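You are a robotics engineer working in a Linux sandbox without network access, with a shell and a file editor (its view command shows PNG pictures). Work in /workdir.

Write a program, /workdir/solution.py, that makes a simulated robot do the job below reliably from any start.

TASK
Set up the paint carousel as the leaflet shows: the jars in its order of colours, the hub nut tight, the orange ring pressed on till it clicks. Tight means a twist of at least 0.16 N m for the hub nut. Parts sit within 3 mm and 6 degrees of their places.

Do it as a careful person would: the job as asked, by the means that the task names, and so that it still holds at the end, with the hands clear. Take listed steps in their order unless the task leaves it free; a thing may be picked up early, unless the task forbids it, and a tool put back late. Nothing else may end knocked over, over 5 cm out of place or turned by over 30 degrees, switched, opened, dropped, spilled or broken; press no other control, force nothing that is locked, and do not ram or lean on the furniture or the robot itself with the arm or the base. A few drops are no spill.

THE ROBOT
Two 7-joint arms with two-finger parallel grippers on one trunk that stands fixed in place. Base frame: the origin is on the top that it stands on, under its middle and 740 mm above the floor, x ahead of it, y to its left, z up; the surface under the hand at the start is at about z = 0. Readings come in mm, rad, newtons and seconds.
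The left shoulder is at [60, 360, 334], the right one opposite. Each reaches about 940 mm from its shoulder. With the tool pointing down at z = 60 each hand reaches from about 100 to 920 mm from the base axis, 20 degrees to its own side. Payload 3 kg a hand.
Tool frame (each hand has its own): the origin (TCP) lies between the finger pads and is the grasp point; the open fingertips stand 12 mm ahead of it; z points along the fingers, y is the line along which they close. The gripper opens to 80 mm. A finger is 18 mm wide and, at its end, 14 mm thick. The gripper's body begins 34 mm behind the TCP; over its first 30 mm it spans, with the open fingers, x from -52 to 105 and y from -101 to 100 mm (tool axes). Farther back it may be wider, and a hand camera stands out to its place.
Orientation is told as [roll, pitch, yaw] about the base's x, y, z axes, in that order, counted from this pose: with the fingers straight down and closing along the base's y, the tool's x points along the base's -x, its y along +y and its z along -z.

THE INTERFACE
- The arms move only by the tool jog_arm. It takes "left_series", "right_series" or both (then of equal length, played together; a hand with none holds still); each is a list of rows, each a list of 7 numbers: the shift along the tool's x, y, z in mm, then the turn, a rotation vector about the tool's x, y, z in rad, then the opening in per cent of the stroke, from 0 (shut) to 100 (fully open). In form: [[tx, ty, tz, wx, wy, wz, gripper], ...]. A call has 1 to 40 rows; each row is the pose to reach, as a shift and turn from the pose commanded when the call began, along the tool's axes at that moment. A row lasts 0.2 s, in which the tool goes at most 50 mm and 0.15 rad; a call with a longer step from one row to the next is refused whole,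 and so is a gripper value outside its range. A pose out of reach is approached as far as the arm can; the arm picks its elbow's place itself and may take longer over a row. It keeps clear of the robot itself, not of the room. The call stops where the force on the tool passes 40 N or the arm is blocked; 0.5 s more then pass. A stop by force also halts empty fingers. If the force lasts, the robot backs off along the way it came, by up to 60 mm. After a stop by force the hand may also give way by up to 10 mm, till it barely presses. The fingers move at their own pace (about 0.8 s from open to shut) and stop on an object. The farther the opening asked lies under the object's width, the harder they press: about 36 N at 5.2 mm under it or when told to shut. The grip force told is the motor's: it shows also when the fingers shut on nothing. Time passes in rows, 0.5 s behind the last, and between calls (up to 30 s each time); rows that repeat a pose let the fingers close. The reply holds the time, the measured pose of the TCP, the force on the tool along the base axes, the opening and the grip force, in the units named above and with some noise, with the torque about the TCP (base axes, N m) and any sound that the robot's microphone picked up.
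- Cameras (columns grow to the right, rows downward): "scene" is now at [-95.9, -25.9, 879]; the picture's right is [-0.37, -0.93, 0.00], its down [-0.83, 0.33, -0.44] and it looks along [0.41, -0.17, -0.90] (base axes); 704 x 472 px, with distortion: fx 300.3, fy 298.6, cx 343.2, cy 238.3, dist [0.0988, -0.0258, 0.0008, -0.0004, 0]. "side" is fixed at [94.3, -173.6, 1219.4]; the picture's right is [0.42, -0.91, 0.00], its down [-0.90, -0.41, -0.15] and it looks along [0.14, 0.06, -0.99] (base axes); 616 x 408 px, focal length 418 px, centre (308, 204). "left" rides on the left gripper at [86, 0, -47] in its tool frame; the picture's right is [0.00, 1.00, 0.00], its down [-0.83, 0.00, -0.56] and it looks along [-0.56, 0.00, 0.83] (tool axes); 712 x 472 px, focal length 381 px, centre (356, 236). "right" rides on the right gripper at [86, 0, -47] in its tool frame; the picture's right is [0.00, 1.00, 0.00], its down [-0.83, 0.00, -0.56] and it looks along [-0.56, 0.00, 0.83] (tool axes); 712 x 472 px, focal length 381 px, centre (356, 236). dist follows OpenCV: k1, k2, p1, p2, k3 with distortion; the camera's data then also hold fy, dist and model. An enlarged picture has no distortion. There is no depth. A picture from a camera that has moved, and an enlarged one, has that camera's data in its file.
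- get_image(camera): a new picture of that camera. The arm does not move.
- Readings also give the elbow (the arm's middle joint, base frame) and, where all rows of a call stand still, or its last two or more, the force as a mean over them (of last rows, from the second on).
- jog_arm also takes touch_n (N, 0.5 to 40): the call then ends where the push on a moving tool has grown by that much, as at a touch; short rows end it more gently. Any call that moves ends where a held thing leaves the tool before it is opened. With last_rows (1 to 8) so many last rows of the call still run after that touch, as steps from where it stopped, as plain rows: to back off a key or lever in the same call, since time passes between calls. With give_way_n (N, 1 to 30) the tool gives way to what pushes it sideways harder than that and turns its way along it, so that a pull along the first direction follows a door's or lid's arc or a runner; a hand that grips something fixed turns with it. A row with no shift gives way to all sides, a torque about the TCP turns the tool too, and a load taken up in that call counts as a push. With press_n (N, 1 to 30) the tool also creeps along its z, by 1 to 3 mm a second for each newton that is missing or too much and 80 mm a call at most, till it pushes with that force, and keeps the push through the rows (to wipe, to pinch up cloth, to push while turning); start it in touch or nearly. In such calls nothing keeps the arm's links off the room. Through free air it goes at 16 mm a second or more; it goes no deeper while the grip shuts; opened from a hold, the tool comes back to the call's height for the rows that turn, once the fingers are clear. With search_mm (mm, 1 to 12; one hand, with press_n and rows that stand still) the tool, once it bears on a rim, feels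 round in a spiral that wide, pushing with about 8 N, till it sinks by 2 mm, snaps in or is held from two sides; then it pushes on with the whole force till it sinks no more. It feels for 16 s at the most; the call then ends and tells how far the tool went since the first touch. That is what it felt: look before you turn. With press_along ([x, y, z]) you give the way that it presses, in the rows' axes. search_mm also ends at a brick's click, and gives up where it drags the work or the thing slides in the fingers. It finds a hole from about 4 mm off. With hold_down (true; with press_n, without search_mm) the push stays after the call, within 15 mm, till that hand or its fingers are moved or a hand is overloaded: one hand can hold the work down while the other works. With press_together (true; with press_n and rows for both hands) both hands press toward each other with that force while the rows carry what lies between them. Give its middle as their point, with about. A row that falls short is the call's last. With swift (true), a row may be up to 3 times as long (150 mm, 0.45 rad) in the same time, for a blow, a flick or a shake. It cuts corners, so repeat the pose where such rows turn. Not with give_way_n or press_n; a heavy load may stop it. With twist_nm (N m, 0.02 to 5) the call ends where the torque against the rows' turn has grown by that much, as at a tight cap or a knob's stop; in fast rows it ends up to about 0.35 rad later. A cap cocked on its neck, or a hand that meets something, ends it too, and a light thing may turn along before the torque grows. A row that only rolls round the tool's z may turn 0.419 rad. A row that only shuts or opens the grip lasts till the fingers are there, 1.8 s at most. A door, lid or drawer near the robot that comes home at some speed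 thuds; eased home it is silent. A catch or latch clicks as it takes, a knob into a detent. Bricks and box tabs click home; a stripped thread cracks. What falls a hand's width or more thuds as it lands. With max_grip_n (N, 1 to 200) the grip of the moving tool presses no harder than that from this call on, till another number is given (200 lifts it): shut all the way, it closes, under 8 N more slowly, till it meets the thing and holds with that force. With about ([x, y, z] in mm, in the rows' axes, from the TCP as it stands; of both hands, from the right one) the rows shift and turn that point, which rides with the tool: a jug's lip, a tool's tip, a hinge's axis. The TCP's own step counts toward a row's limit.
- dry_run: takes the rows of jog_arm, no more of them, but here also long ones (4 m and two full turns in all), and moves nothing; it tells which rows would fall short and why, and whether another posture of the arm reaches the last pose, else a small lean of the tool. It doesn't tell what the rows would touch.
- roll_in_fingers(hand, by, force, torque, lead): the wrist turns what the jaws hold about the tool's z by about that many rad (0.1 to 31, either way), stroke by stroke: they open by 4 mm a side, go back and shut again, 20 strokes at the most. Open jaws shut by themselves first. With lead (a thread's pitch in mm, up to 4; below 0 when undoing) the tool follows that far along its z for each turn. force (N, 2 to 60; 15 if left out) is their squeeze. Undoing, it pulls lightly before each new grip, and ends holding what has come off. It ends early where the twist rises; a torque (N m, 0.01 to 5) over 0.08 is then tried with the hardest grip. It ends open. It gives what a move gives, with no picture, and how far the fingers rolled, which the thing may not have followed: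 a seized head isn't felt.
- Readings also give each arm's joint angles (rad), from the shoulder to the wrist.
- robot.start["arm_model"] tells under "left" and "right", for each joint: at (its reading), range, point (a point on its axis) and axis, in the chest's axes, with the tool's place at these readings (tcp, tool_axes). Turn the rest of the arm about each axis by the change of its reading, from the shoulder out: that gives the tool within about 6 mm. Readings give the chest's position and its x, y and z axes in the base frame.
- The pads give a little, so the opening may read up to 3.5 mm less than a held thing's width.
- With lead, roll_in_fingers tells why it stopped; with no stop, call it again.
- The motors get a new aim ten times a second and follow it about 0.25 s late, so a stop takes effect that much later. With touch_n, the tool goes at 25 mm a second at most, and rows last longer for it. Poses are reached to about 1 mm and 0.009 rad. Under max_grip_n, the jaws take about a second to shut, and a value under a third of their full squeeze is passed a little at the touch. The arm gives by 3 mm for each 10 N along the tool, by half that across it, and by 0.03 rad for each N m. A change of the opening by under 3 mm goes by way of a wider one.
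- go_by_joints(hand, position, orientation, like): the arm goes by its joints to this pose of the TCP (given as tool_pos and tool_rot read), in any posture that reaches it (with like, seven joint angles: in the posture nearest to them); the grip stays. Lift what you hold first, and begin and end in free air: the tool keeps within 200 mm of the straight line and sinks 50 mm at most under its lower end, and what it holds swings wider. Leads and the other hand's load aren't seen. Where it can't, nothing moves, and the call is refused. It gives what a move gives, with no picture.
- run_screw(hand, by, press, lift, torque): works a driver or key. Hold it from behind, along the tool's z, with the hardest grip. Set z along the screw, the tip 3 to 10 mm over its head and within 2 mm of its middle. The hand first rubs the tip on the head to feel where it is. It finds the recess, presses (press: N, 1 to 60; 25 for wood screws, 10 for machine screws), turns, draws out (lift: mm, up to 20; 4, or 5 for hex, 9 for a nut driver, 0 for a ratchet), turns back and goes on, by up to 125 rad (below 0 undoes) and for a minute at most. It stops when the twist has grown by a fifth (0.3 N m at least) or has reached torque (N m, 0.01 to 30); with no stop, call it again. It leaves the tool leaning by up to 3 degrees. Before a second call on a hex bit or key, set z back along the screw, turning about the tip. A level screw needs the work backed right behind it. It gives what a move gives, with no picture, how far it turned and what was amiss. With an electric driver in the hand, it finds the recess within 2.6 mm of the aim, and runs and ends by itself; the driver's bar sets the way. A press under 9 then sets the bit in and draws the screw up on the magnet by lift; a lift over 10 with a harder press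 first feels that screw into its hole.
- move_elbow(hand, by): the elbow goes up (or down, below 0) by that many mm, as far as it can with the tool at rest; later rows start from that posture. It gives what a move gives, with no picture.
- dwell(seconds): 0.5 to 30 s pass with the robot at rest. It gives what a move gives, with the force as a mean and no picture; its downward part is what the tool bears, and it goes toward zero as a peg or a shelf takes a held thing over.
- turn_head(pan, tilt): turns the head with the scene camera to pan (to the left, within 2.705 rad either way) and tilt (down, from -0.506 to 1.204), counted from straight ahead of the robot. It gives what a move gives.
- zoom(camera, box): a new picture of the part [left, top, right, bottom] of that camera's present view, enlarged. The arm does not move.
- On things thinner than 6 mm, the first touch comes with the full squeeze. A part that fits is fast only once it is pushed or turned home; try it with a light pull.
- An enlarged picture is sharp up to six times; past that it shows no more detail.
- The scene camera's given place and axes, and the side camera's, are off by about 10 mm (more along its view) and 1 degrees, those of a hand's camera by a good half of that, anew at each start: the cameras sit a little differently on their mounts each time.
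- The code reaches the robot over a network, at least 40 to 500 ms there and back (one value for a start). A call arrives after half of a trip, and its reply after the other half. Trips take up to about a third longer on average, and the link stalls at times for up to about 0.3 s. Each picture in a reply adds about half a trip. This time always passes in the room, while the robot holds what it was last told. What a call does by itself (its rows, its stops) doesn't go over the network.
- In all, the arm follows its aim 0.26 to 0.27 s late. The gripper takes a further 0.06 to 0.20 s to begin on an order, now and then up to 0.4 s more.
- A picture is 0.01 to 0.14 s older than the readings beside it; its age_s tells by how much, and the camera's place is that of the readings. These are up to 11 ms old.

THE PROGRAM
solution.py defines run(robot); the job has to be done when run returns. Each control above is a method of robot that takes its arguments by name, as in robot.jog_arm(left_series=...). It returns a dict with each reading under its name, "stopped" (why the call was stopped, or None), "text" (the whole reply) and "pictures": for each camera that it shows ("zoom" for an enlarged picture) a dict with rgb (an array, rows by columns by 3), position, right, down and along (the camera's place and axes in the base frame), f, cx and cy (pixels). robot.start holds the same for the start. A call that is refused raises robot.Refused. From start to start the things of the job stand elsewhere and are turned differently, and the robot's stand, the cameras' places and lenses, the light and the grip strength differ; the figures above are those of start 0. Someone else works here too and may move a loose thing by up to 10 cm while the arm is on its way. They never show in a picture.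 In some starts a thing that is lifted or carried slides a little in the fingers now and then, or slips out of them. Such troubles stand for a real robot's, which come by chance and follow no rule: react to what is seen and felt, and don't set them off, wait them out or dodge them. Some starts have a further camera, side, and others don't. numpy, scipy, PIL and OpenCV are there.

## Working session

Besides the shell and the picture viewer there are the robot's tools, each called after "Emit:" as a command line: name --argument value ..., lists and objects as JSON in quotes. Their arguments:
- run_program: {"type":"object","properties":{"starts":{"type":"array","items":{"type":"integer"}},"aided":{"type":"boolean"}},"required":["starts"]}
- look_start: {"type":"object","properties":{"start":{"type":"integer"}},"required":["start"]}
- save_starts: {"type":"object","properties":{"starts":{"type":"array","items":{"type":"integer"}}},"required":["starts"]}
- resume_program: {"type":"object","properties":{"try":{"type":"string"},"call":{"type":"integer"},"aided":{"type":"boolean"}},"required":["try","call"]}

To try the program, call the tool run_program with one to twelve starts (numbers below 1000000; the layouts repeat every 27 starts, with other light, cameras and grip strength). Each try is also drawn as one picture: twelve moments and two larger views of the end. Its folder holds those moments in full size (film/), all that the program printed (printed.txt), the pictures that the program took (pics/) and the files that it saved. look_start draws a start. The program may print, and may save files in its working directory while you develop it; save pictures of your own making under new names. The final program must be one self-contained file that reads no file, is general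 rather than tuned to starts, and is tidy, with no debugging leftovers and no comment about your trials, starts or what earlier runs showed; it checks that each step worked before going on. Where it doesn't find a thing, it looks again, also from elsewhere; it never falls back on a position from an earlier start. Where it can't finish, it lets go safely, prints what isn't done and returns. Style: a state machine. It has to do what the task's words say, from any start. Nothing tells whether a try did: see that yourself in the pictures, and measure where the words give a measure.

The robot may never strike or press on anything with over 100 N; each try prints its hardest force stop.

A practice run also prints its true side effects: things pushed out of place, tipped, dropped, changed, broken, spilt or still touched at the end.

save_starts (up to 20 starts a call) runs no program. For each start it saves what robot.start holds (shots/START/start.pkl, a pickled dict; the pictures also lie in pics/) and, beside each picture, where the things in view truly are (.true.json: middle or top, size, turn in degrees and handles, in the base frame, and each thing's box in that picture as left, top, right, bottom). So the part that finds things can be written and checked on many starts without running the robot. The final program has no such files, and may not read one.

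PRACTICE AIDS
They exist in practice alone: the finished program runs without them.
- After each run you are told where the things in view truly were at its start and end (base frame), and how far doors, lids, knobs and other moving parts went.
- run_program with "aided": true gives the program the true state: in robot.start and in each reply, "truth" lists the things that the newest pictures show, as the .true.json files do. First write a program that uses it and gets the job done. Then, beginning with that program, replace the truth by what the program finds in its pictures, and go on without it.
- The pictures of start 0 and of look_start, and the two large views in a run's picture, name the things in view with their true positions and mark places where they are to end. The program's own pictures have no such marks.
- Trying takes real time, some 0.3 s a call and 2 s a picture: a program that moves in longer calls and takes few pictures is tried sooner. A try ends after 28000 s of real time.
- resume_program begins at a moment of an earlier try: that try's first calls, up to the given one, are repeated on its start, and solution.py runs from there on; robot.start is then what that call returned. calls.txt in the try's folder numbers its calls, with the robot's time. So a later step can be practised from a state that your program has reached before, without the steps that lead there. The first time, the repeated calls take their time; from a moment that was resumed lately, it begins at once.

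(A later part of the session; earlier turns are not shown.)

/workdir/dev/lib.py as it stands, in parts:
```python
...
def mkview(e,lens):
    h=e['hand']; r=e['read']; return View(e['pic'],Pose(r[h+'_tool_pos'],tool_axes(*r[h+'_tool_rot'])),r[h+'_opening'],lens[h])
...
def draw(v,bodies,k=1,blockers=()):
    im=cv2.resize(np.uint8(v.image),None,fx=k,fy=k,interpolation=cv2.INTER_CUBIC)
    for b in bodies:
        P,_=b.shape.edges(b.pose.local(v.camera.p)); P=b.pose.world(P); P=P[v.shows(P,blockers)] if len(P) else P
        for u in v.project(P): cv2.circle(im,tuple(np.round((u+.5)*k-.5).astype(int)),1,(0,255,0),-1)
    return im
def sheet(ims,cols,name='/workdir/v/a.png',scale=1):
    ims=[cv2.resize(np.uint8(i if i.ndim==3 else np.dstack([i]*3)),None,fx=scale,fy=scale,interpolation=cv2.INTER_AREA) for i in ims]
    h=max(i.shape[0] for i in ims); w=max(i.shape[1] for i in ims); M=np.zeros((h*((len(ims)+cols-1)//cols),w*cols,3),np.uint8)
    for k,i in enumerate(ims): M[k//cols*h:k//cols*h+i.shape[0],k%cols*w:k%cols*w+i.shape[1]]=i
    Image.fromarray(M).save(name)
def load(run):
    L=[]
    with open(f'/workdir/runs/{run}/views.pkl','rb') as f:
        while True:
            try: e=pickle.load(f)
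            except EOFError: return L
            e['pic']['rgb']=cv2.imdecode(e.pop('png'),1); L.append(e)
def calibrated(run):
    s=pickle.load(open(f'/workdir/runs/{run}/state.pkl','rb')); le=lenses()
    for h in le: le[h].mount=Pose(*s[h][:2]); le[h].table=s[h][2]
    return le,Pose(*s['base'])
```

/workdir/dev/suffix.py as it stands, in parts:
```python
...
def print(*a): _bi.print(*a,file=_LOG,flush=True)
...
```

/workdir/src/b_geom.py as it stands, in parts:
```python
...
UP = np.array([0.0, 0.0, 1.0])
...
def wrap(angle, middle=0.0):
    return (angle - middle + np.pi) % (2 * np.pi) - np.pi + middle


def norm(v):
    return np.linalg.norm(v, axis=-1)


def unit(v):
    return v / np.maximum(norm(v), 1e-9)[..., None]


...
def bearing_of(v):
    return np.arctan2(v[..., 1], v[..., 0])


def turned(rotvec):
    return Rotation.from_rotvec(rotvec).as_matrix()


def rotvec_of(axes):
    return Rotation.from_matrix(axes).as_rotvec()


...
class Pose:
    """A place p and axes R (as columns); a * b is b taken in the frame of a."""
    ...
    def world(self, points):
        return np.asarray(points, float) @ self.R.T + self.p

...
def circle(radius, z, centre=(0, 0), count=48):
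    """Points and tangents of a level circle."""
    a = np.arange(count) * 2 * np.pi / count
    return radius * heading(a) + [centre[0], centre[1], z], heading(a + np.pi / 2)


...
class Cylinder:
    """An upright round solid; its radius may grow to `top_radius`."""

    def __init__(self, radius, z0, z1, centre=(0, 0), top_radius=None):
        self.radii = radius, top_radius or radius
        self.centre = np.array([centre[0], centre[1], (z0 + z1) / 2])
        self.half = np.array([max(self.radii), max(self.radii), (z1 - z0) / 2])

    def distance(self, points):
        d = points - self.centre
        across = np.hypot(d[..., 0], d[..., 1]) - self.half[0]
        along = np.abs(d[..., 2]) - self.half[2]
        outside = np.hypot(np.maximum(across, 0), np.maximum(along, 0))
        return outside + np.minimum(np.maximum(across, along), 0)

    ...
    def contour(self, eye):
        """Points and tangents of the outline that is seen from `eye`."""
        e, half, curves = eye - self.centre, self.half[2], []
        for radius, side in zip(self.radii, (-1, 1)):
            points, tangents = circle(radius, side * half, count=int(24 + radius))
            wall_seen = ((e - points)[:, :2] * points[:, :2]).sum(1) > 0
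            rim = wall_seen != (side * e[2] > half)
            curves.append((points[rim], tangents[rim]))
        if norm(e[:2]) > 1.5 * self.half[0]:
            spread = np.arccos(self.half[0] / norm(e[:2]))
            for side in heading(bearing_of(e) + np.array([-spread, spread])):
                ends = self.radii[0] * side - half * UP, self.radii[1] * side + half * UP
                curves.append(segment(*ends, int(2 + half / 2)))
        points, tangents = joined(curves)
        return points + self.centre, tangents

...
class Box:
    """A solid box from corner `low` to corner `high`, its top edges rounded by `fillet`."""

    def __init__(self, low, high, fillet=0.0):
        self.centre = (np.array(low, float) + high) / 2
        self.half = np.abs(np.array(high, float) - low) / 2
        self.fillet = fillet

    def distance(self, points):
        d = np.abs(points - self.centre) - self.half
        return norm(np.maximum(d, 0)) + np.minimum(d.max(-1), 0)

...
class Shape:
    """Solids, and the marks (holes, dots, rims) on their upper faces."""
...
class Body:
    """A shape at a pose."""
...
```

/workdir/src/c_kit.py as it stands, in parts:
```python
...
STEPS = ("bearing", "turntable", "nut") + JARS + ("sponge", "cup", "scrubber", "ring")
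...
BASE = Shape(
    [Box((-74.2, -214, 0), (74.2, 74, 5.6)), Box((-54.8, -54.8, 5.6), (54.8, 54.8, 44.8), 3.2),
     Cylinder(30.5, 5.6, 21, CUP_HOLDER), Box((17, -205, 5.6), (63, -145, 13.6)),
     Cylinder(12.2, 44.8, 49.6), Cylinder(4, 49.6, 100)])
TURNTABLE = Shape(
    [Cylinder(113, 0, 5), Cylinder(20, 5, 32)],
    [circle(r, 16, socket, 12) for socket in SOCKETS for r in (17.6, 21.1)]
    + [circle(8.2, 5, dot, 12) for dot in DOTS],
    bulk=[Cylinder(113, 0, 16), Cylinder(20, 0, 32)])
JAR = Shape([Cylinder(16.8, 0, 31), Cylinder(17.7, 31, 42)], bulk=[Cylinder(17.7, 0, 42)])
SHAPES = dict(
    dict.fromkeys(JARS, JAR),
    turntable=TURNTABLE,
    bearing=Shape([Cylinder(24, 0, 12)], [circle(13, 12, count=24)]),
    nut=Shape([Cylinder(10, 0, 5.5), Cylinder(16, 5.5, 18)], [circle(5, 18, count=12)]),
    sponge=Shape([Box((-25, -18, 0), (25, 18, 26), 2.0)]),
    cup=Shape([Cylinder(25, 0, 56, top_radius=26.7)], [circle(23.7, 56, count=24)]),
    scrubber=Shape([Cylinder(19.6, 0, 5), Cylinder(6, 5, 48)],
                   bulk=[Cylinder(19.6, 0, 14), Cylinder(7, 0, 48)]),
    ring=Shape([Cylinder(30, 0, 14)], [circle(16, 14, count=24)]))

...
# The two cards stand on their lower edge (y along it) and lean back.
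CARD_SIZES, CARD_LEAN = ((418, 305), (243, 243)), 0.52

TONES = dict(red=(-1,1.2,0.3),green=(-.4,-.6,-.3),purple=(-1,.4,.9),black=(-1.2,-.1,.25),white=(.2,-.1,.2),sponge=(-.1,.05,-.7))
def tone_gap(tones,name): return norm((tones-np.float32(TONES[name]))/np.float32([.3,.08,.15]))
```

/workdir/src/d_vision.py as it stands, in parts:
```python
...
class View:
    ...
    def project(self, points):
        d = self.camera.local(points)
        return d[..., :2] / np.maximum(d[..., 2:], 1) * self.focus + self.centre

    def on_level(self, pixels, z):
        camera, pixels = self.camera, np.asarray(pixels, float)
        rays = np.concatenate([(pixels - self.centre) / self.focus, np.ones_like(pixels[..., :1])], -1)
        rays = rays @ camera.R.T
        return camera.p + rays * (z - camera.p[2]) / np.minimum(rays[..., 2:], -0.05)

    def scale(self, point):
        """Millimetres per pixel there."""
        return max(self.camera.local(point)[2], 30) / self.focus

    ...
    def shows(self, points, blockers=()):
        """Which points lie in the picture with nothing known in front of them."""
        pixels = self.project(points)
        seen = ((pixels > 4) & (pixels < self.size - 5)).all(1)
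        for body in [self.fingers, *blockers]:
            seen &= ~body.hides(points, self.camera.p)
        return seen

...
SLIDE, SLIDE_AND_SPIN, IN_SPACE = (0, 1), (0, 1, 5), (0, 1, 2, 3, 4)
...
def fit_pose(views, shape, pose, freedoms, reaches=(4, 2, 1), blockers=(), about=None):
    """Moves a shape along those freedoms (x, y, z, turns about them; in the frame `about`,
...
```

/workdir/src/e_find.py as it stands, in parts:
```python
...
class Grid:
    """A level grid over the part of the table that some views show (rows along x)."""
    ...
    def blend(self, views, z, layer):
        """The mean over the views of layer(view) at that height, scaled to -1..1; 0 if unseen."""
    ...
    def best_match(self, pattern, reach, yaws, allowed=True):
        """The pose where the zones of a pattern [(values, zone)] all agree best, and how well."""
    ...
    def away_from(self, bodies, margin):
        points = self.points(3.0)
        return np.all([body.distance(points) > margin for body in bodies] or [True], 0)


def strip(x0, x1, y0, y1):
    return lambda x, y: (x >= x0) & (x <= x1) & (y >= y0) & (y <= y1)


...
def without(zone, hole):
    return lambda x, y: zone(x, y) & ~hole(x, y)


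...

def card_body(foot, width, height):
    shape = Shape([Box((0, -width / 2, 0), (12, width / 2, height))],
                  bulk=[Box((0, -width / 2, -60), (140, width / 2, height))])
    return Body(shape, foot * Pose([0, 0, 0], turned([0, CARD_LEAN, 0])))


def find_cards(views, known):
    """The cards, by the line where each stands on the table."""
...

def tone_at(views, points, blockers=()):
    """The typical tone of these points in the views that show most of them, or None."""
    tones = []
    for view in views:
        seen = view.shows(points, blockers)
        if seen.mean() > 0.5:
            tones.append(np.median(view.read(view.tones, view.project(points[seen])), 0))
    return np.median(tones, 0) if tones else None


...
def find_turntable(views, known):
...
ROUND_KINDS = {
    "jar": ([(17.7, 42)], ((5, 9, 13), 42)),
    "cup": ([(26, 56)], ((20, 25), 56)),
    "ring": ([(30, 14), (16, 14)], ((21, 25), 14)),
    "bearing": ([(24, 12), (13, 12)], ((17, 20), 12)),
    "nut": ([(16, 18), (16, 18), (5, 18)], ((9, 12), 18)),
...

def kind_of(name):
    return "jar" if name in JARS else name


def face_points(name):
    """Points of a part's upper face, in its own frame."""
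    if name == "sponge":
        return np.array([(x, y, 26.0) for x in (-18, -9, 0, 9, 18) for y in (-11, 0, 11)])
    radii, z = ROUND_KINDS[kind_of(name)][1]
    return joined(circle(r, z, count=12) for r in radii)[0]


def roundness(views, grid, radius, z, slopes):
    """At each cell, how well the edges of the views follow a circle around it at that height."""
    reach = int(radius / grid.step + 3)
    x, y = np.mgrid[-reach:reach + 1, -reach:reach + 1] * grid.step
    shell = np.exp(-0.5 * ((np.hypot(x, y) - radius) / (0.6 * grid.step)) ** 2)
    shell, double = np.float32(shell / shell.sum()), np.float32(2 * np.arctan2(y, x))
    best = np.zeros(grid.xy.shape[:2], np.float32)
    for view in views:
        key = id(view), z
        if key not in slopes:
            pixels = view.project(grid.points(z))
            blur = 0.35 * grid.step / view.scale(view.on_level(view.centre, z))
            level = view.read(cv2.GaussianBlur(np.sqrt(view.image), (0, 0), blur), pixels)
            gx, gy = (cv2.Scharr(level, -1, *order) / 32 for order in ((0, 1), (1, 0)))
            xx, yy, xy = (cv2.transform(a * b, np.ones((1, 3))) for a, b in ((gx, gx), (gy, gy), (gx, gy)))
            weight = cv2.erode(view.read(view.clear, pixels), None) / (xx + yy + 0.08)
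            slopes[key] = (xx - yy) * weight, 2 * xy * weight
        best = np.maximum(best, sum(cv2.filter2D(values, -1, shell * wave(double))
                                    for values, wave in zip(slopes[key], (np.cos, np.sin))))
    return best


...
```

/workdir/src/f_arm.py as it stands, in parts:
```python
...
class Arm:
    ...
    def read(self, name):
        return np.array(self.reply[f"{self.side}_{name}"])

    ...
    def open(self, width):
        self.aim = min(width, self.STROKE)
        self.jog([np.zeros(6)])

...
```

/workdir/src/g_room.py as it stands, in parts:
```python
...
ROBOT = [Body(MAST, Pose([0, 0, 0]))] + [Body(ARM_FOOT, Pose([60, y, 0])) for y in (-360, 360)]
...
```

```bash
cd /workdir && python3 - <<'E'
s=open('src/c_kit.py').read()
s=s[:s.index('TONES = dict(')]+'''# The tones of the upper faces (see `View`).
NEUTRAL = np.float32([-0.11, 0.24])
TONES = dict(
    red=(-1.08, 1.0, 0.17), orange=(-0.4, 0.54, -0.54), yellow=(0.12, 0.04, -0.82), green=(-0.31, -0.72, -0.32),
    teal=(-0.26, -0.96, 0.29), blue=(-0.7, -0.51, 0.85), purple=(-0.77, 0.23, 0.87), pink=(-0.25, 0.38, 0.43),
    brown=(-0.76, 0.22, -0.07), black=(-1.03, -0.11, 0.25), grey=(-0.23, -0.12, 0.25), white=(0.29, -0.11, 0.22),
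    bearing=(0.0, -0.11, 0.22), nut=(-0.5, 0.2, -0.8), sponge=(0.08, 0.0, -0.55), cup=(-0.9, -0.85, 0.32),
    scrubber=(-1.15, 0.24, 1.0), ring=(-0.4, 0.6, -0.7))
METAL = ("bearing", "nut")


def tone_gap(tones, name):
    """How unlike a part these tones are; up to about 3 is alike. A gleam may wash a colour out."""
    light, chroma = TONES[name][0], np.float32(TONES[name][1:]) - NEUTRAL
    strength, hue = norm(chroma), unit(chroma + np.float32(1e-6))
    off = tones[..., 1:] - NEUTRAL - chroma
    return np.sqrt(((tones[..., 0] - light) / (0.5 if name in METAL else 0.2)) ** 2
                   + (off @ hue / (0.05 + 0.2 * strength)) ** 2
                   + (off @ (hue[::-1] * np.float32([1, -1])) / (0.05 + 0.07 * strength)) ** 2)
'''
open('src/c_kit.py','w').write(s)
s=open('src/e_find.py').read()
a=s.index('def roundness(')
s=s[:a]+'''class Slopes:
    """The directions of a picture's edges, laid on level planes."""

    def __init__(self, view, grid):
        self.view, self.grid, self.planes = view, grid, {}
        blur = 0.35 * grid.step / view.scale(view.on_level(view.centre, 20))
        self.image = cv2.GaussianBlur(np.sqrt(view.image), (0, 0), blur)

    def plane(self, z):
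        if z not in self.planes:
            pixels = self.view.project(self.grid.points(z))
            level = self.view.read(self.image, pixels)
            gx, gy = (cv2.Scharr(level, -1, *order) / 32 for order in ((0, 1), (1, 0)))
            xx, yy, xy = (cv2.transform(a * b, np.ones((1, 3))) for a, b in ((gx, gx), (gy, gy), (gx, gy)))
            weight = cv2.erode(self.view.read(self.view.clear, pixels), None) / (xx + yy + 0.08)
            self.planes[z] = (xx - yy) * weight, 2 * xy * weight
        return self.planes[z]

    def roundness(self, radius, z):
        """At each cell, how well the edges follow a circle around it at that height."""
        step = self.grid.step
        reach = int(radius / step + 3)
        x, y = np.mgrid[-reach:reach + 1, -reach:reach + 1] * step
        shell = np.exp(-0.5 * ((np.hypot(x, y) - radius) / (0.6 * step)) ** 2)
        shell, double = np.float32(shell / shell.sum()), np.float32(2 * np.arctan2(y, x))
        return sum(cv2.filter2D(values, -1, shell * wave(double))
                   for values, wave in zip(self.plane(z), (np.cos, np.sin)))


def peaks(grid, score, least, most):
    top = (score >= cv2.dilate(score, np.ones((9, 9), np.uint8))) & (score > least)
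    return grid.xy[top][np.argsort(-score[top])[:most]]


def sponge_guesses(view, grid, free):
    like = grid.blend([view], 26, lambda view: tone_gap(view.tones, "sponge") < 3)
    inside = strip(-24, 24, -17, 17)
    pattern = [(like, inside), (0.5 - like / 2, without(strip(-31, 31, -24, 24), inside))]
    score, pose = grid.best_match(pattern, 40, np.arange(12) * np.pi / 12, free)
    return [pose] if score > 0.3 else []


def guesses_in(view, kinds, known):
    """(kind, pose) of what may be a part in one picture."""
    grid = Grid([view], 1.8)
    slopes, free = Slopes(view, grid), grid.away_from(known, 10)
    for kind in kinds:
        if kind == "sponge":
            yield from ((kind, pose) for pose in sponge_guesses(view, grid, free))
        else:
            score = np.mean([slopes.roundness(r, z) for r, z in ROUND_KINDS[kind][0]], 0)
            yield from ((kind, Pose([*xy, 0])) for xy in peaks(grid, score * free, 0.3, 16 if kind == "jar" else 4))


def on_table(views, shape, pose):
    """The share of the ground around a standing part that looks like the table."""
    points, body = pose.world(circle(shape.radius + 9, 0, count=32)[0]), Body(shape, pose)
    values = [view.read(view.table, view.project(points))[view.shows(points, [body])] for view in views]
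    return max([v.mean() for v in values if len(v) > 5], default=0.0)


def level_freedoms(name):
    return SLIDE_AND_SPIN if name in ("sponge", "turntable") else SLIDE


Sighting = namedtuple("Sighting", "kind pose quality tone")


def sightings(views, names, known):
    """What stands upright on the table, apart from the `known` bodies, and may be one of these parts."""
    tried, found = [], []
    for view in views:
        for kind, guess in guesses_in(view, sorted({kind_of(name) for name in names}), known):
            kin = [name for name in names if kind_of(name) == kind]
            shape, face = SHAPES[kin[0]], face_points(kin[0])
            tone = tone_at([view], guess.world(face))
            if (tone is None or min(tone_gap(tone, name) for name in kin) > 5
                    or any(k == kind and norm(p - guess.p) < 5 for k, p in tried)):
                continue
            tried.append((kind, guess.p))
            near = [body for body in known if body.distance(guess.p) < 150]
            fit = fit_pose(views, shape, guess, level_freedoms(kind), (3, 1.5), near)
            if fit.quality > 0.3 and on_table(views, shape, fit.pose) > 0.3:
                found.append(Sighting(kind, fit.pose, fit.quality, tone))
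    return found


def named(found, names, believed):
    """Gives the sightings their names, each name and each spot once: {name: pose}."""
    spots = []
    for sighting in sorted(found, key=lambda s: -s.quality):
        spot = next((spot for spot in spots if norm(spot[0].pose.p - sighting.pose.p) < 30), None)
        spot.append(sighting) if spot else spots.append([sighting])

    def doubt(name, sighting):
        if sighting.kind != kind_of(name):
            return np.inf
        stayed = name in believed and norm(believed[name].p - sighting.pose.p) < 6
        return tone_gap(sighting.tone, name) + 8 * (1 - sighting.quality) - 2 * stayed

    doubts = np.array([[min(MOST_DOUBT, *(doubt(name, s) for s in spot)) for spot in spots] for name in names])
    return {names[i]: min(spots[j], key=lambda s: doubt(names[i], s)).pose
            for i, j in zip(*linear_sum_assignment(doubts)) if doubts[i, j] < MOST_DOUBT}
'''
s=s.replace('''

def kind_of(name):''','''MOST_DOUBT = 7.0


def kind_of(name):''')
open('src/e_find.py','w').write(s)
E
cat > /tmp/t5.py <<'E'
exec(open('/workdir/dev/lib.py').read())
D,TR=pickle.load(open('/tmp/tones.pkl','rb'))
names=[n for n in STEPS if n!='turntable']; X={}
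for s in map(int,sys.argv[1:]):
    run=f'026_start{s}'; L=load(run); le,base=calibrated(run); T=TR[s]
    V=[mkview(e,le) for e in L]; t=time.time(); B=ROBOT+[Body(BASE,base)]
    tt=find_turntable(V[:4],B); B.append(Body(TURNTABLE,tt)); C=find_cards(V[:4],B); B+=C; t1=time.time()
    S=sightings(V[:4],names,B); N=named(S,names,{})
    print(s,'tt',round(norm(tt.p-T['turntable'][0]),1),round(np.degrees(wrap(tt.yaw-T['turntable'][1])),1),'cards',[(np.round(c.pose.p[:2]).tolist(),round(float(bearing_of(c.pose.R[:,1])-np.pi/2),2)) for c in C],'t %.1f %.1f'%(t1-t,time.time()-t1),len(S),'missing',[n for n in names if n not in N],'bad',[(n,round(norm(N[n].p-T[n][0]),1)) for n in N if n in T and norm(N[n].p-T[n][0])>2])
    q={n:[x for x in S if x.pose is N[n]][0] for n in N}
    print('    ',' '.join('%s %s %.2f'%(n,q[n].tone,q[n].quality) for n in('nut','ring','sponge') if n in q),'| worst',[(n,round(float(q[n].quality),2),round(float(tone_gap(q[n].tone,n)),1)) for n in q if tone_gap(q[n].tone,n)+8*(1-q[n].quality)>4.5])
    sheet([draw(v,B[3:]+[Body(SHAPES[n],p) for n,p in N.items()]) for v in V[:4]],2,f'v/s{s}.png')
    pickle.dump({n:(p.p,p.R) for n,p in (N|{'turntable':tt}).items()}|{'cards':[(c.pose.p,c.pose.R) for c in C]},open(f'runs/{run}/parts.pkl','wb'))
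E
(python3 /tmp/t5.py 27 28 29 30 31 32 > /tmp/o1 2>&1 & python3 /tmp/t5.py 33 34 35 36 37 38 > /tmp/o2 2>&1; wait; cat /tmp/o1 /tmp/o2 | sed 's/np.float64//g')
```

```text
27 tt 0.6 0.1 cards [([572.0, -260.0], 0.0), ([580.0, 136.0], 0.0)] t 4.6 10.1 19 missing ['sponge'] bad [('teal', (2.1))]
     nut [-0.71  0.2  -0.95] 0.69 ring [-0.4   0.51 -0.63] 0.75 | worst [('red', 0.57, 1.1), ('orange', 0.48, 0.8), ('green', 0.54, 0.9), ('teal', 0.41, 0.5), ('purple', 0.59, 1.2), ('black', 0.54, 1.6)]
28 tt 0.1 -0.3 cards [([612.0, -272.0], 0.0), ([632.0, 120.0], 0.0)] t 4.2 11.0 24 missing ['sponge'] bad []
     nut [-0.59  0.2  -0.92] 0.71 ring [-0.37  0.5  -0.62] 0.76 | worst [('red', 0.58, 1.7), ('pink', 0.51, 0.9), ('grey', 0.49, 0.9)]
29 tt 0.6 -0.2 cards [([612.0, -65.0], 0.04), ([624.0, 359.0], -0.24)] t 4.5 10.3 23 missing ['sponge'] bad []
     nut [-0.43  0.15 -0.84] 0.89 ring [-0.4   0.51 -0.69] 0.84 | worst [('red', 0.73, 2.4), ('yellow', 0.45, 1.3), ('teal', 0.43, 1.5)]
30 tt 0.8 -0.3 cards [([584.0, -194.0], 0.0), ([632.0, 218.0], 0.0)] t 3.8 8.6 20 missing ['sponge'] bad []
     nut [-0.83  0.18 -0.93] 0.69 ring [-0.35  0.49 -0.59] 0.85 | worst [('orange', 0.57, 1.7)]
31 tt 0.4 -0.4 cards [([568.0, -82.0], -0.04), ([644.0, 426.0], -0.12)] t 4.1 8.7 19 missing ['sponge', 'scrubber'] bad []
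     nut [-0.1   0.1  -0.79] 0.56 ring [-0.42  0.47 -0.44] 0.77 | worst [('nut', 0.56, 1.1), ('orange', 0.55, 1.4), ('yellow', 0.43, 0.5), ('blue', 0.61, 2.1), ('black', 0.67, 2.1)]
32 tt 1.2 -0.4 cards [([596.0, -218.0], -0.12), ([644.0, 186.0], -0.04)] t 3.4 8.7 24 missing ['sponge'] bad [('pink', (2.4))]
     nut [-0.85  0.17 -0.93] 0.76 ring [-0.24  0.42 -0.27] 0.78 | worst [('blue', 0.47, 0.8), ('pink', 0.39, 1.1)]
33 tt 0.8 -0.1 cards [([544.0, -282.0], -0.04), ([648.0, 150.0], 0.0)] t 4.7 10.2 21 missing ['sponge'] bad []
     nut [-0.84  0.17 -0.92] 0.49 ring [-0.38  0.51 -0.7 ] 0.82 | worst [('bearing', 0.61, 1.4), ('nut', 0.49, 0.9), ('yellow', 0.51, 1.4)]
34 tt 0.8 0.4 cards [([592.0, -188.0], 0.04), ([640.0, 176.0], 0.12)] t 3.8 10.0 25 missing ['sponge'] bad [('black', (2.2))]
     nut [-0.7   0.17 -0.93] 0.64 ring [-0.22  0.4  -0.25] 0.77 | worst [('orange', 0.48, 1.1), ('green', 0.38, 0.4), ('brown', 0.47, 1.0)]
35 tt 0.7 0.2 cards [([552.0, -236.0], 0.0), ([588.0, 132.0], -0.12)] t 4.4 10.0 25 missing ['sponge'] bad []
     nut [-0.74  0.17 -0.87] 0.64 ring [-0.2   0.4  -0.31] 0.78 | worst [('blue', 0.49, 0.7)]
36 tt 0.5 -0.5 cards [([580.0, -277.0], 0.16), ([636.0, 247.0], -0.16)] t 3.8 8.1 21 missing ['sponge'] bad [('orange', (2.6))]
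     nut [-0.51  0.15 -0.82] 0.66 ring [-0.38  0.51 -0.77] 0.75 | worst [('red', 0.63, 2.2), ('orange', 0.43, 1.2), ('yellow', 0.45, 0.6), ('teal', 0.49, 1.0), ('brown', 0.62, 1.8), ('scrubber', 0.54, 1.7)]
37 tt 0.7 0.4 cards [([540.0, -321.0], 0.04), ([588.0, 175.0], 0.12)] t 3.5 10.4 17 missing ['green', 'blue', 'sponge'] bad [('bearing', (2.5)), ('teal', (2.8))]
     nut [-0.67  0.19 -0.9 ] 0.70 ring [-0.37  0.5  -0.64] 0.59 | worst [('bearing', 0.44, 1.2), ('red', 0.56, 1.3), ('orange', 0.43, 0.7), ('yellow', 0.55, 1.6), ('teal', 0.35, 0.3), ('pink', 0.36, 0.5), ('black', 0.61, 1.8), ('white', 0.45, 0.2), ('cup', 0.5, 0.9)]
38 tt 0.1 0.2 cards [([584.0, 26.0], -0.12), ([648.0, 530.0], -0.08)] t 3.8 7.8 18 missing ['teal'] bad []
     nut [-0.73  0.19 -0.95] 0.75 ring [-0.4   0.49 -0.56] 0.82 sponge [-0.02 -0.   -0.55] 0.59 | worst [('red', 0.66, 2.3), ('orange', 0.51, 1.3), ('yellow', 0.5, 0.8), ('blue', 0.42, 0.2), ('cup', 0.5, 0.6)]
```

View /workdir/v/s37.png

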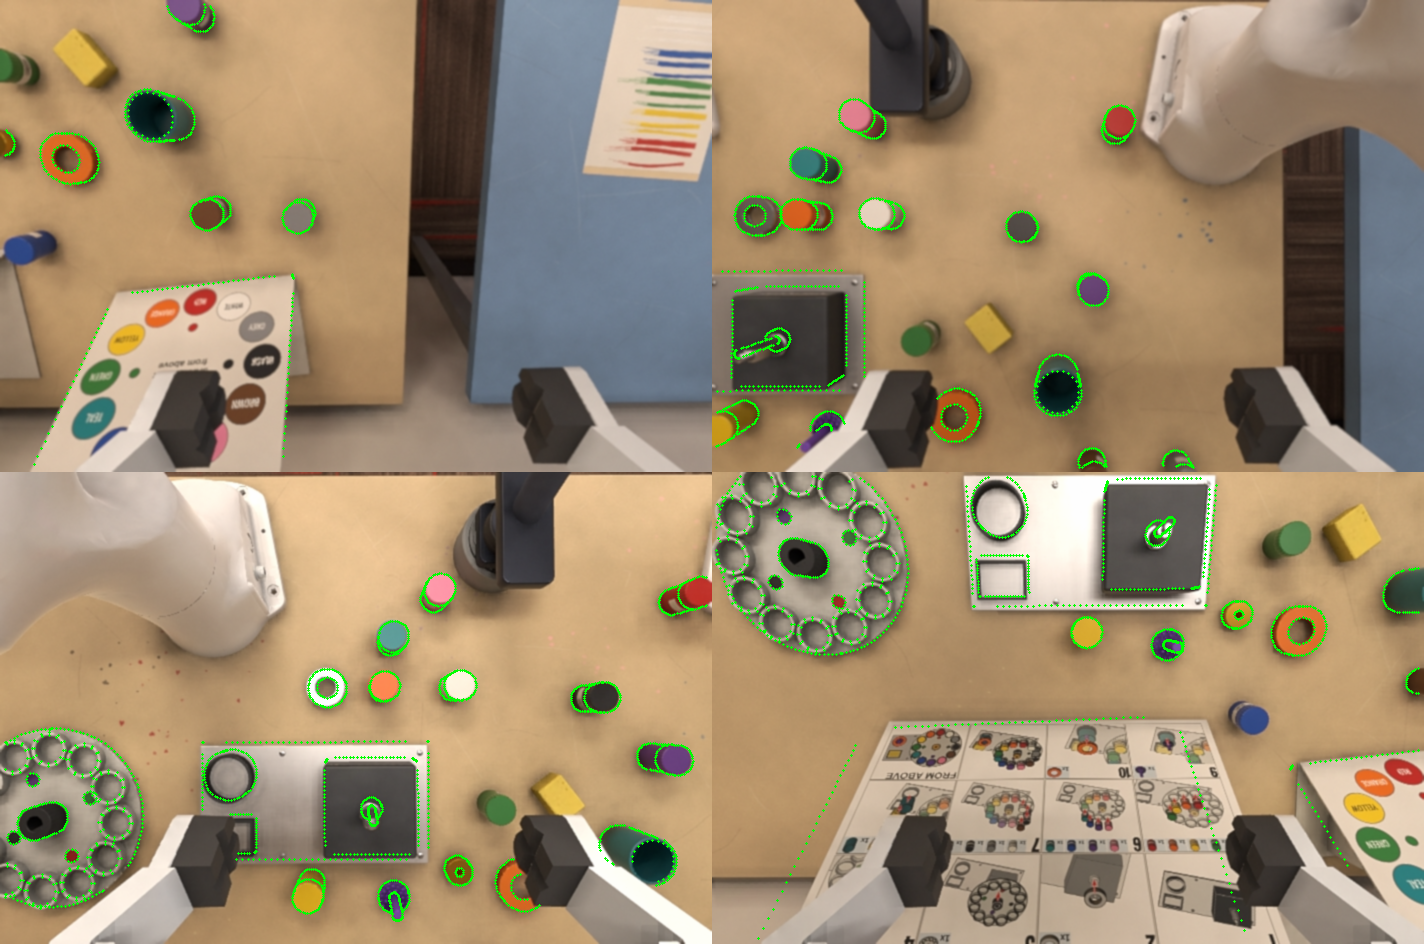

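```bash
cd /workdir && cat > /tmp/t6.py <<'E'
exec(open('/workdir/dev/lib.py').read())
D,TR=pickle.load(open('/tmp/tones.pkl','rb'))
for s in (37,34):
    run=f'026_start{s}'; L=load(run); le,base=calibrated(run); T=TR[s]
    V=[mkview(e,le) for e in L]
    for e,v in zip(L,V):
        r=[]
        for n in ('green','blue','orange','teal','black','cup'):
            f=fit_pose([v],SHAPES[n],Pose(T[n][0]),SLIDE,(3,1.5))
            if f.count>25: r.append('%s %s %.2f'%(n[:3],np.round(f.pose.p[:2]-T[n][0][:2],1),f.quality))
        print(np.round(e['pic']['position']-v.nominal.p,1),np.round(1000*rotvec_of(v.tool.R.T@v.nominal.R@np.array([[0,1,0],[-.8267,0,-.5627],[-.5627,0,.8267]])),0),*r)
v=mkview(load('026_start37')[1],calibrated('026_start37')[0]); print(v.tones[328,275],tone_gap(v.tones[328,275],'sponge'))
E
python3 /tmp/t6.py
```

```text
[-0.7 -1.4 -0. ] [-1.  2.  0.] gre [ 0.7 -1.1] 0.52 blu [ 0.5 -0.6] 0.38 cup [0.3 0.9] 0.45
[-0.3 -1.3  0.1] [-2.  1.  0.] gre [0.3 1.8] 0.48 ora [-0.2 -0. ] 0.52 tea [0.3 0.1] 0.49 bla [0.6 1.5] 0.87 cup [0.3 1.4] 0.37
[ 0.1 -0.2 -0.3] [-2. -0.  1.] gre [ 0.  -0.7] 0.63 ora [-0.1 -0.1] 0.35 tea [-0.   0.4] 0.73 bla [ 0.1 -0.4] 0.49 cup [0.4 0.2] 0.71
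[-0.5  0.3 -0.2] [-0.  1.  1.] gre [ 0.6 -0.5] 0.73 blu [-0.4 -1.1] 0.56 cup [0.3 1.8] 0.69
[-0.1 -0.3  0.1] [-1.  1.  1.] blu [1. 1.] 0.55
[-0.4  0.3  0.1] [-1.  0.  1.] gre [ 0.5 -0.7] 0.41 blu [1.6 1.6] 0.86 ora [-0.5 -0.1] 0.62
[-0.6  0.5  0.1] [ 0. -1. -1.] gre [ 0.5 -0.2] 0.48 blu [-0.2 -0.3] 0.48 ora [-0.4 -0.1] 0.49 tea [ 0.8 -0.1] 0.58
[-0.7 -0.9  0. ] [-1. -0.  1.] gre [-0.1 -0.7] 0.35 blu [2.2 2.4] 0.55 ora [-0.6 -0.2] 0.58
[-0.8 -1.6  0.2] [ 0.  1. -1.] ora [-0.3 -0.2] 0.63 tea [ 0.3 -0.2] 0.56
[-1.  -1.4  0.3] [ 0. -1.  1.] gre [ 0.2 -0.7] 0.46 ora [-0.7 -0. ] 0.49 tea [0.2 0. ] 0.42
[-0.7 -0.5  0.1] [-4.  3. -0.] gre [-0.9 -0.7] 0.60 ora [-1.4 -0.1] 0.56 bla [-0.9  0.7] 0.59 cup [-0.6  0.9] 0.77
[-0.7  0.2  0.3] [ 0.  1. -1.] blu [-0.2  0.6] 0.86 ora [-1.3  0.5] 0.50 tea [0. 1.] 0.71 cup [0.2 0.2] 0.81
[-4.3  0.2  0.1] [-3.  2. -1.] blu [0.3 0.2] 0.57 ora [0.8 1.1] 0.76
[-4.5  0.2 -0.8] [-1. -1.  0.] gre [ 0.  -0.3] 0.57 ora [ 0.2 -0.2] 0.64 cup [0.8 0.6] 0.76
[-3.2  3.2 -1.5] [ 1.  3. -2.] gre [1.2 1.2] 0.72 ora [-0.1  0. ] 0.66
[-3.5 -2.5 -1.6] [-1. -1.  2.] ora [ 0.1 -0.2] 0.51
[ 2.6 -2.4 -1.4] [ 1. -2.  1.] gre [1.1 2.3] 0.69 ora [0.  0.1] 0.62 cup [1.2 2.8] 0.76
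[-0.1 -0.1  0.4] [-0.  1. -1.] gre [1.2 1.4] 0.61 ora [0.4 1.5] 0.50
[-0.3 -0.2  0.2] [-0.  3. -2.]
[-1.5  0.4  0.1] [ 3. -0. -1.] ora [-0.3  0.1] 0.73
[ 0.05 -0.01 -0.53] 0.18103099
```

```bash
cd /workdir && cat > /tmp/t7.py <<'E'
exec(open('/workdir/dev/lib.py').read())
D,TR=pickle.load(open('/tmp/tones.pkl','rb'))
ims=[]
for s,idx,ns in ((37,5,('green','orange','white','yellow','scrubber','bearing')),(28,5,('black','blue','white','yellow','red','cup')),(33,8,('orange','pink','blue','cup','bearing','purple'))):
    run=f'026_start{s}'; L=load(run); le,base=calibrated(run); T=TR[s]
    V=[mkview(e,le) for e in L]
    for n in ns:
        best=max(V,key=lambda v:v.shows(Pose(T[n][0]).world(SHAPES[n].skin)).mean()/v.scale(T[n][0])**.3)
        f=fit_pose([best],SHAPES[n],Pose(T[n][0]),SLIDE,(3,1.5)); k=4
        im=draw(best,[Body(SHAPES[n],f.pose)],k); c=(best.project(f.pose.p+20*UP)*k).astype(int); h=int(38/best.scale(f.pose.p)*k)
        im=cv2.copyMakeBorder(im,h,h,h,h,0)[c[1]:c[1]+2*h,c[0]:c[0]+2*h]; im=cv2.resize(im,(240,240),interpolation=cv2.INTER_AREA); cv2.putText(im,'%.2f'%f.quality,(2,14),0,.5,(255,0,255)); ims.append(im)
sheet(ims,6)
E
python3 /tmp/t7.py
```

```text
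(no output)
```

View /workdir/v/a.png

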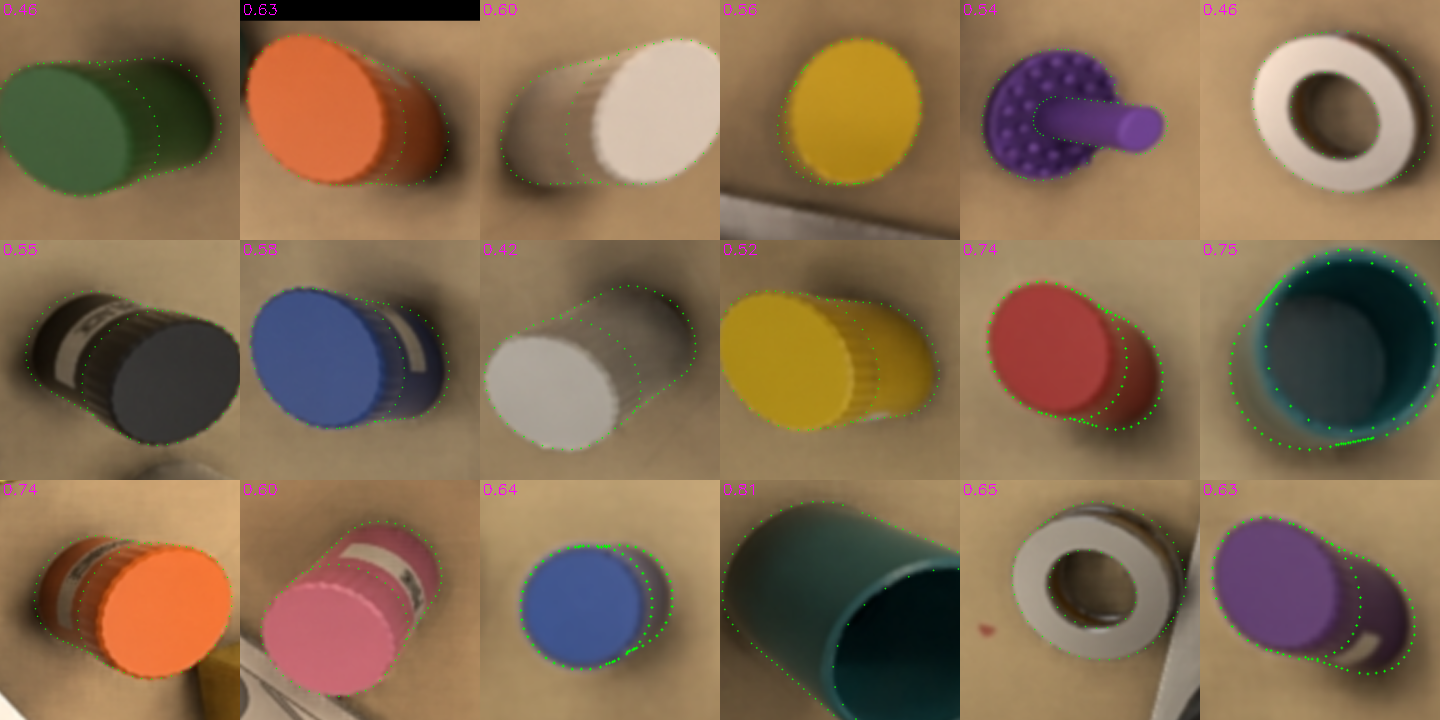

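```bash
cd /workdir && python3 - <<'E'
s=open('src/b_geom.py').read()
s=s.replace('''    """An upright round solid; its radius may grow to `top_radius`."""

    def __init__(self, radius, z0, z1, centre=(0, 0), top_radius=None):
        self.radii = radius, top_radius or radius
''','''    """An upright round solid; its radius may grow to `top_radius`. With `face` the edge
    between its top and its wall shows too."""

    def __init__(self, radius, z0, z1, centre=(0, 0), top_radius=None, face=False):
        self.radii, self.face = (radius, top_radius or radius), face
''')
s=s.replace('''            curves.append((points[rim], tangents[rim]))
        if norm''','''            curves.append((points[rim], tangents[rim]))
            if self.face and side * e[2] > half:
                curves.append((points[~rim] * [0.98, 0.98, 1], tangents[~rim]))
        if norm''')
s=s.replace('''    """A solid box from corner `low` to corner `high`, its top edges rounded by `fillet`."""

    def __init__(self, low, high, fillet=0.0):''','''    """A solid box from corner `low` to corner `high`, its top edges rounded by `fillet`."""

    def __init__(self, low, high, fillet=0.0):''')
open('src/b_geom.py','w').write(s)
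s=open('src/c_kit.py').read()
s=s.replace("JAR = Shape([Cylinder(16.8, 0, 31), Cylinder(17.7, 31, 42)], bulk=[Cylinder(17.7, 0, 42)])","JAR = Shape([Cylinder(16.3, 0, 42, top_radius=17.7, face=True)])")
s=s.replace("Cylinder(24, 0, 12)]","Cylinder(24, 0, 12, face=True)]").replace("Cylinder(16, 5.5, 18)]","Cylinder(16, 5.5, 18, face=True)]").replace("Cylinder(30, 0, 14)]","Cylinder(30, 0, 14, face=True)]").replace("Cylinder(6, 5, 48)]","Cylinder(6, 5, 48, face=True)]")
s=s.replace("CARD_SIZES, CARD_LEAN = ((418, 305), (243, 243)), 0.52","CARDS = ((418, 305, 0.56), (243, 243, 0.51))  # width, height, lean")
s=s.replace("nut=(-0.5, 0.2, -0.8)","nut=(-0.6, 0.17, -0.89)").replace("ring=(-0.4, 0.6, -0.7)","ring=(-0.36, 0.48, -0.55)").replace("sponge=(0.08, 0.0, -0.55)","sponge=(0.05, 0.0, -0.54)")
open('src/c_kit.py','w').write(s)
s=open('src/e_find.py').read()
a=s.index('def card_body'); b=s.index('def tone_at')
s=s[:a]+'''def fitted_card(views, foot, width, height, lean):
    shape = Shape([Box((0, -width / 2, 0), (2, width / 2, height))],
                  bulk=[Box((0, -width / 2, -60), (140, width / 2, height))])
    guesses = [foot * Pose([0, y, 0], turned([0, lean, 0])) for y in range(-90, 91, 15)]
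    fits = [fit_pose(views, shape, guess, SLIDE_AND_SPIN, (10, 4)) for guess in guesses]
    return Body(shape, max(fits, key=lambda fit: fit.quality).pose)


def find_cards(views, known):
    """The cards, first by the line where each stands on the table."""
    grid, cards = Grid(views, 4.0), []
    paper, table = grid.blend(views, 0, is_paper), grid.blend(views, 0, is_table)
    for width, height, lean in CARDS:
        half, free = width / 2, grid.away_from(known + cards, 12)
        ends = without(strip(-10, 12, -half - 30, half + 30), strip(-20, 20, -half - 8, half + 8))
        pattern = [(table, strip(-24, -2, -half, half)), (table, ends),
                   (np.where(free, paper, -1), strip(2, 24, -half, half))]
        score, foot = grid.best_match(pattern, half + 40, np.arange(-0.8, 0.81, 0.04))
        if score > 0.3:
            cards.append(fitted_card(views, foot, width, height, lean))
    return cards


'''+s[b:]
open('src/e_find.py','w').write(s)
E
cat > /tmp/t8.py <<'E'
exec(open('/workdir/dev/lib.py').read())
run='026_start37'; L=load(run); le,base=calibrated(run); V=[mkview(e,le) for e in L][:4]
for v in V:
    g=Grid([v],1.8); free=g.away_from(ROBOT,10)
    like=g.blend([v],26,lambda view: tone_gap(view.tones,'sponge')<3); inside=strip(-24,24,-17,17)
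    sc,p=g.best_match([(like,inside),(0.5-like/2,without(strip(-31,31,-24,24),inside))],40,np.arange(12)*np.pi/12,free)
    f=fit_pose(V,SHAPES['sponge'],p,SLIDE_AND_SPIN,(3,1.5)); print(sc,p.p,p.yaw,f.pose.p,f[1:],(like>0).mean(),on_table(V,SHAPES['sponge'],f.pose))
E
python3 /tmp/t8.py
```

```text
0.67866564 [653.03  80.67   0.  ] 2.0943951023931953 [653.45  80.36   0.  ] (np.float64(0.12162162162162163), 148) 0.24651055314922884 0.35806823
0.6615308 [ 215.2  -153.46    0.  ] 0.0 [ 214.59 -153.17    0.  ] (np.float64(0.08783783783783784), 148) 0.40707450030284675 0.59375
0.676859 [ 427.6  -179.92    0.  ] 1.5707963267948963 [ 429.3  -178.21    0.  ] (np.float64(0.1598173515981735), 219) 0.443234454124367 0.565645
0.643701 [416.7  -98.74   0.  ] 1.8325957145940461 [415.16 -98.2    0.  ] (np.float64(0.12290502793296089), 179) 0.289834433684761 0.50856113
```

```bash
cd /workdir && python3 - <<'E'
s=open('src/e_find.py').read()
a=s.index('def sponge_guesses'); b=s.index('def guesses_in')
s=s[:a]+'''def sponge_guesses(view, known):
    grid, inside = Grid([view], 3.0), strip(-24, 24, -17, 17)
    like = grid.blend([view], 26, lambda view: tone_gap(view.tones, "sponge") < 1.7)
    pattern = [(like, inside), (0.5 - like / 2, without(strip(-31, 31, -24, 24), inside))]
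    free = grid.away_from(known, 10)
    for _ in range(2):
        score, pose = grid.best_match(pattern, 40, np.arange(18) * np.pi / 18, free)
        if score < 0.3:
            return
        yield pose
        free = free & (norm(grid.xy - pose.p[:2]) > 35)


'''+s[b:]
s=s.replace("sponge_guesses(view, grid, free))","sponge_guesses(view, known))").replace("level_freedoms(kind), (3, 1.5), near)","level_freedoms(kind), (4, 2), near)")
open('src/e_find.py','w').write(s)
E
(python3 /tmp/t5.py 27 28 29 30 31 32 > /tmp/o1 2>&1 & python3 /tmp/t5.py 33 34 35 36 37 38 > /tmp/o2 2>&1; wait; cat /tmp/o1 /tmp/o2 | sed 's/np.float64//g; s/nut \[[^]]*\]/nut/; s/ring \[[^]]*\]/ring/')
```

```text
27 tt 0.6 0.1 cards [([572.0, -262.0], -0.0), ([583.0, 134.0], 0.01)] t 4.6 9.0 19 missing ['sponge'] bad [('white', (2.6))]
     nut 0.66 ring 0.67 | worst [('teal', 0.47, 0.5), ('purple', 0.58, 1.2), ('black', 0.63, 1.6)]
28 tt 0.1 -0.3 cards [([614.0, -272.0], -0.01), ([632.0, 120.0], -0.0)] t 5.9 10.9 23 missing [] bad []
     nut 0.67 ring 0.78 sponge [ 0.1  -0.   -0.56] 0.56 | worst [('red', 0.62, 1.7)]
29 tt 0.6 -0.2 cards [([611.0, -72.0], 0.04), ([623.0, 354.0], -0.22)] t 6.4 11.9 23 missing [] bad [('grey', (734.4))]
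     nut 0.82 ring 0.91 sponge [ 0.15 -0.01 -0.53] 0.60 | worst [('red', 0.66, 2.4), ('yellow', 0.56, 1.3)]
30 tt 0.8 -0.3 cards [([584.0, -196.0], -0.0), ([632.0, 218.0], 0.02)] t 6.3 11.8 22 missing [] bad []
     nut 0.63 ring 0.81 sponge [ 0.19 -0.01 -0.51] 0.61 | worst []
31 tt 0.4 -0.4 cards [([568.0, -89.0], -0.03), ([645.0, 423.0], -0.11)] t 6.4 10.3 21 missing ['scrubber'] bad []
     nut 0.65 ring 0.80 sponge [ 0.11 -0.01 -0.54] 0.41 | worst [('blue', 0.64, 2.1), ('sponge', 0.41, 0.3)]
32 tt 1.2 -0.4 cards [([596.0, -224.0], -0.11), ([646.0, 186.0], -0.03)] t 6.1 11.1 28 missing [] bad []
     nut 0.72 ring 0.75 sponge [ 0.12 -0.   -0.54] 0.57 | worst []
33 tt 0.8 -0.1 cards [([544.0, -288.0], -0.02), ([648.0, 149.0], -0.01)] t 4.6 9.0 24 missing [] bad []
     nut 0.63 ring 0.73 sponge [ 0.14 -0.01 -0.52] 0.60 | worst [('yellow', 0.6, 1.4)]
34 tt 0.8 0.4 cards [([594.0, -193.0], 0.06), ([641.0, 180.0], 0.07)] t 5.8 10.8 26 missing [] bad [('black', (2.3))]
     nut 0.65 ring 0.73 sponge [ 0.19 -0.01 -0.52] 0.51 | worst [('sponge', 0.51, 0.7)]
35 tt 0.7 0.2 cards [([552.0, -241.0], 0.0), ([587.0, 120.0], -0.08)] t 6.4 11.9 27 missing [] bad []
     nut 0.65 ring 0.76 sponge [ 0.03 -0.   -0.53] 0.56 | worst []
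36 tt 0.5 -0.5 cards [([581.0, -272.0], 0.16), ([634.0, 245.0], -0.15)] t 6.3 11.8 23 missing [] bad [('pink', (2.4))]
     nut 0.76 ring 0.67 sponge [ 0.1  -0.01 -0.53] 0.53 | worst [('orange', 0.56, 1.2), ('brown', 0.61, 1.8), ('scrubber', 0.55, 1.7)]
37 tt 0.7 0.4 cards [([538.0, -288.0], 0.0), ([587.0, 178.0], 0.11)] t 6.3 11.7 25 missing [] bad []
     nut 0.72 ring 0.51 sponge [ 0.16 -0.01 -0.53] 0.52 | worst [('bearing', 0.47, 1.2), ('orange', 0.52, 0.7), ('yellow', 0.59, 1.6), ('blue', 0.4, 0.5), ('black', 0.63, 1.8), ('cup', 0.49, 0.9)]
38 tt 0.1 0.2 cards [([584.0, 28.0], -0.14), ([649.0, 529.0], -0.06)] t 6.3 10.2 21 missing ['teal'] bad [('sponge', (3.8))]
     nut 0.65 ring 0.75 sponge [ 0.12 -0.01 -0.52] 0.38 | worst [('red', 0.72, 2.3), ('sponge', 0.38, 0.4)]
```

```bash
cd /workdir && python3 - <<'E'
import cv2,numpy as np,pickle
a=[cv2.imread(f'v/s{s}.png') for s in (29,31,27)]
print(pickle.load(open('runs/026_start29/parts.pkl','rb'))['grey'][0])
M=np.vstack([a[0][:472],a[1][:472],a[2][472:]]); cv2.imwrite('v/a.png',cv2.resize(M,None,fx=.8,fy=.8,interpolation=cv2.INTER_AREA))
E
```

```text
[ 803.73797012 -268.73056414    0.        ]
```

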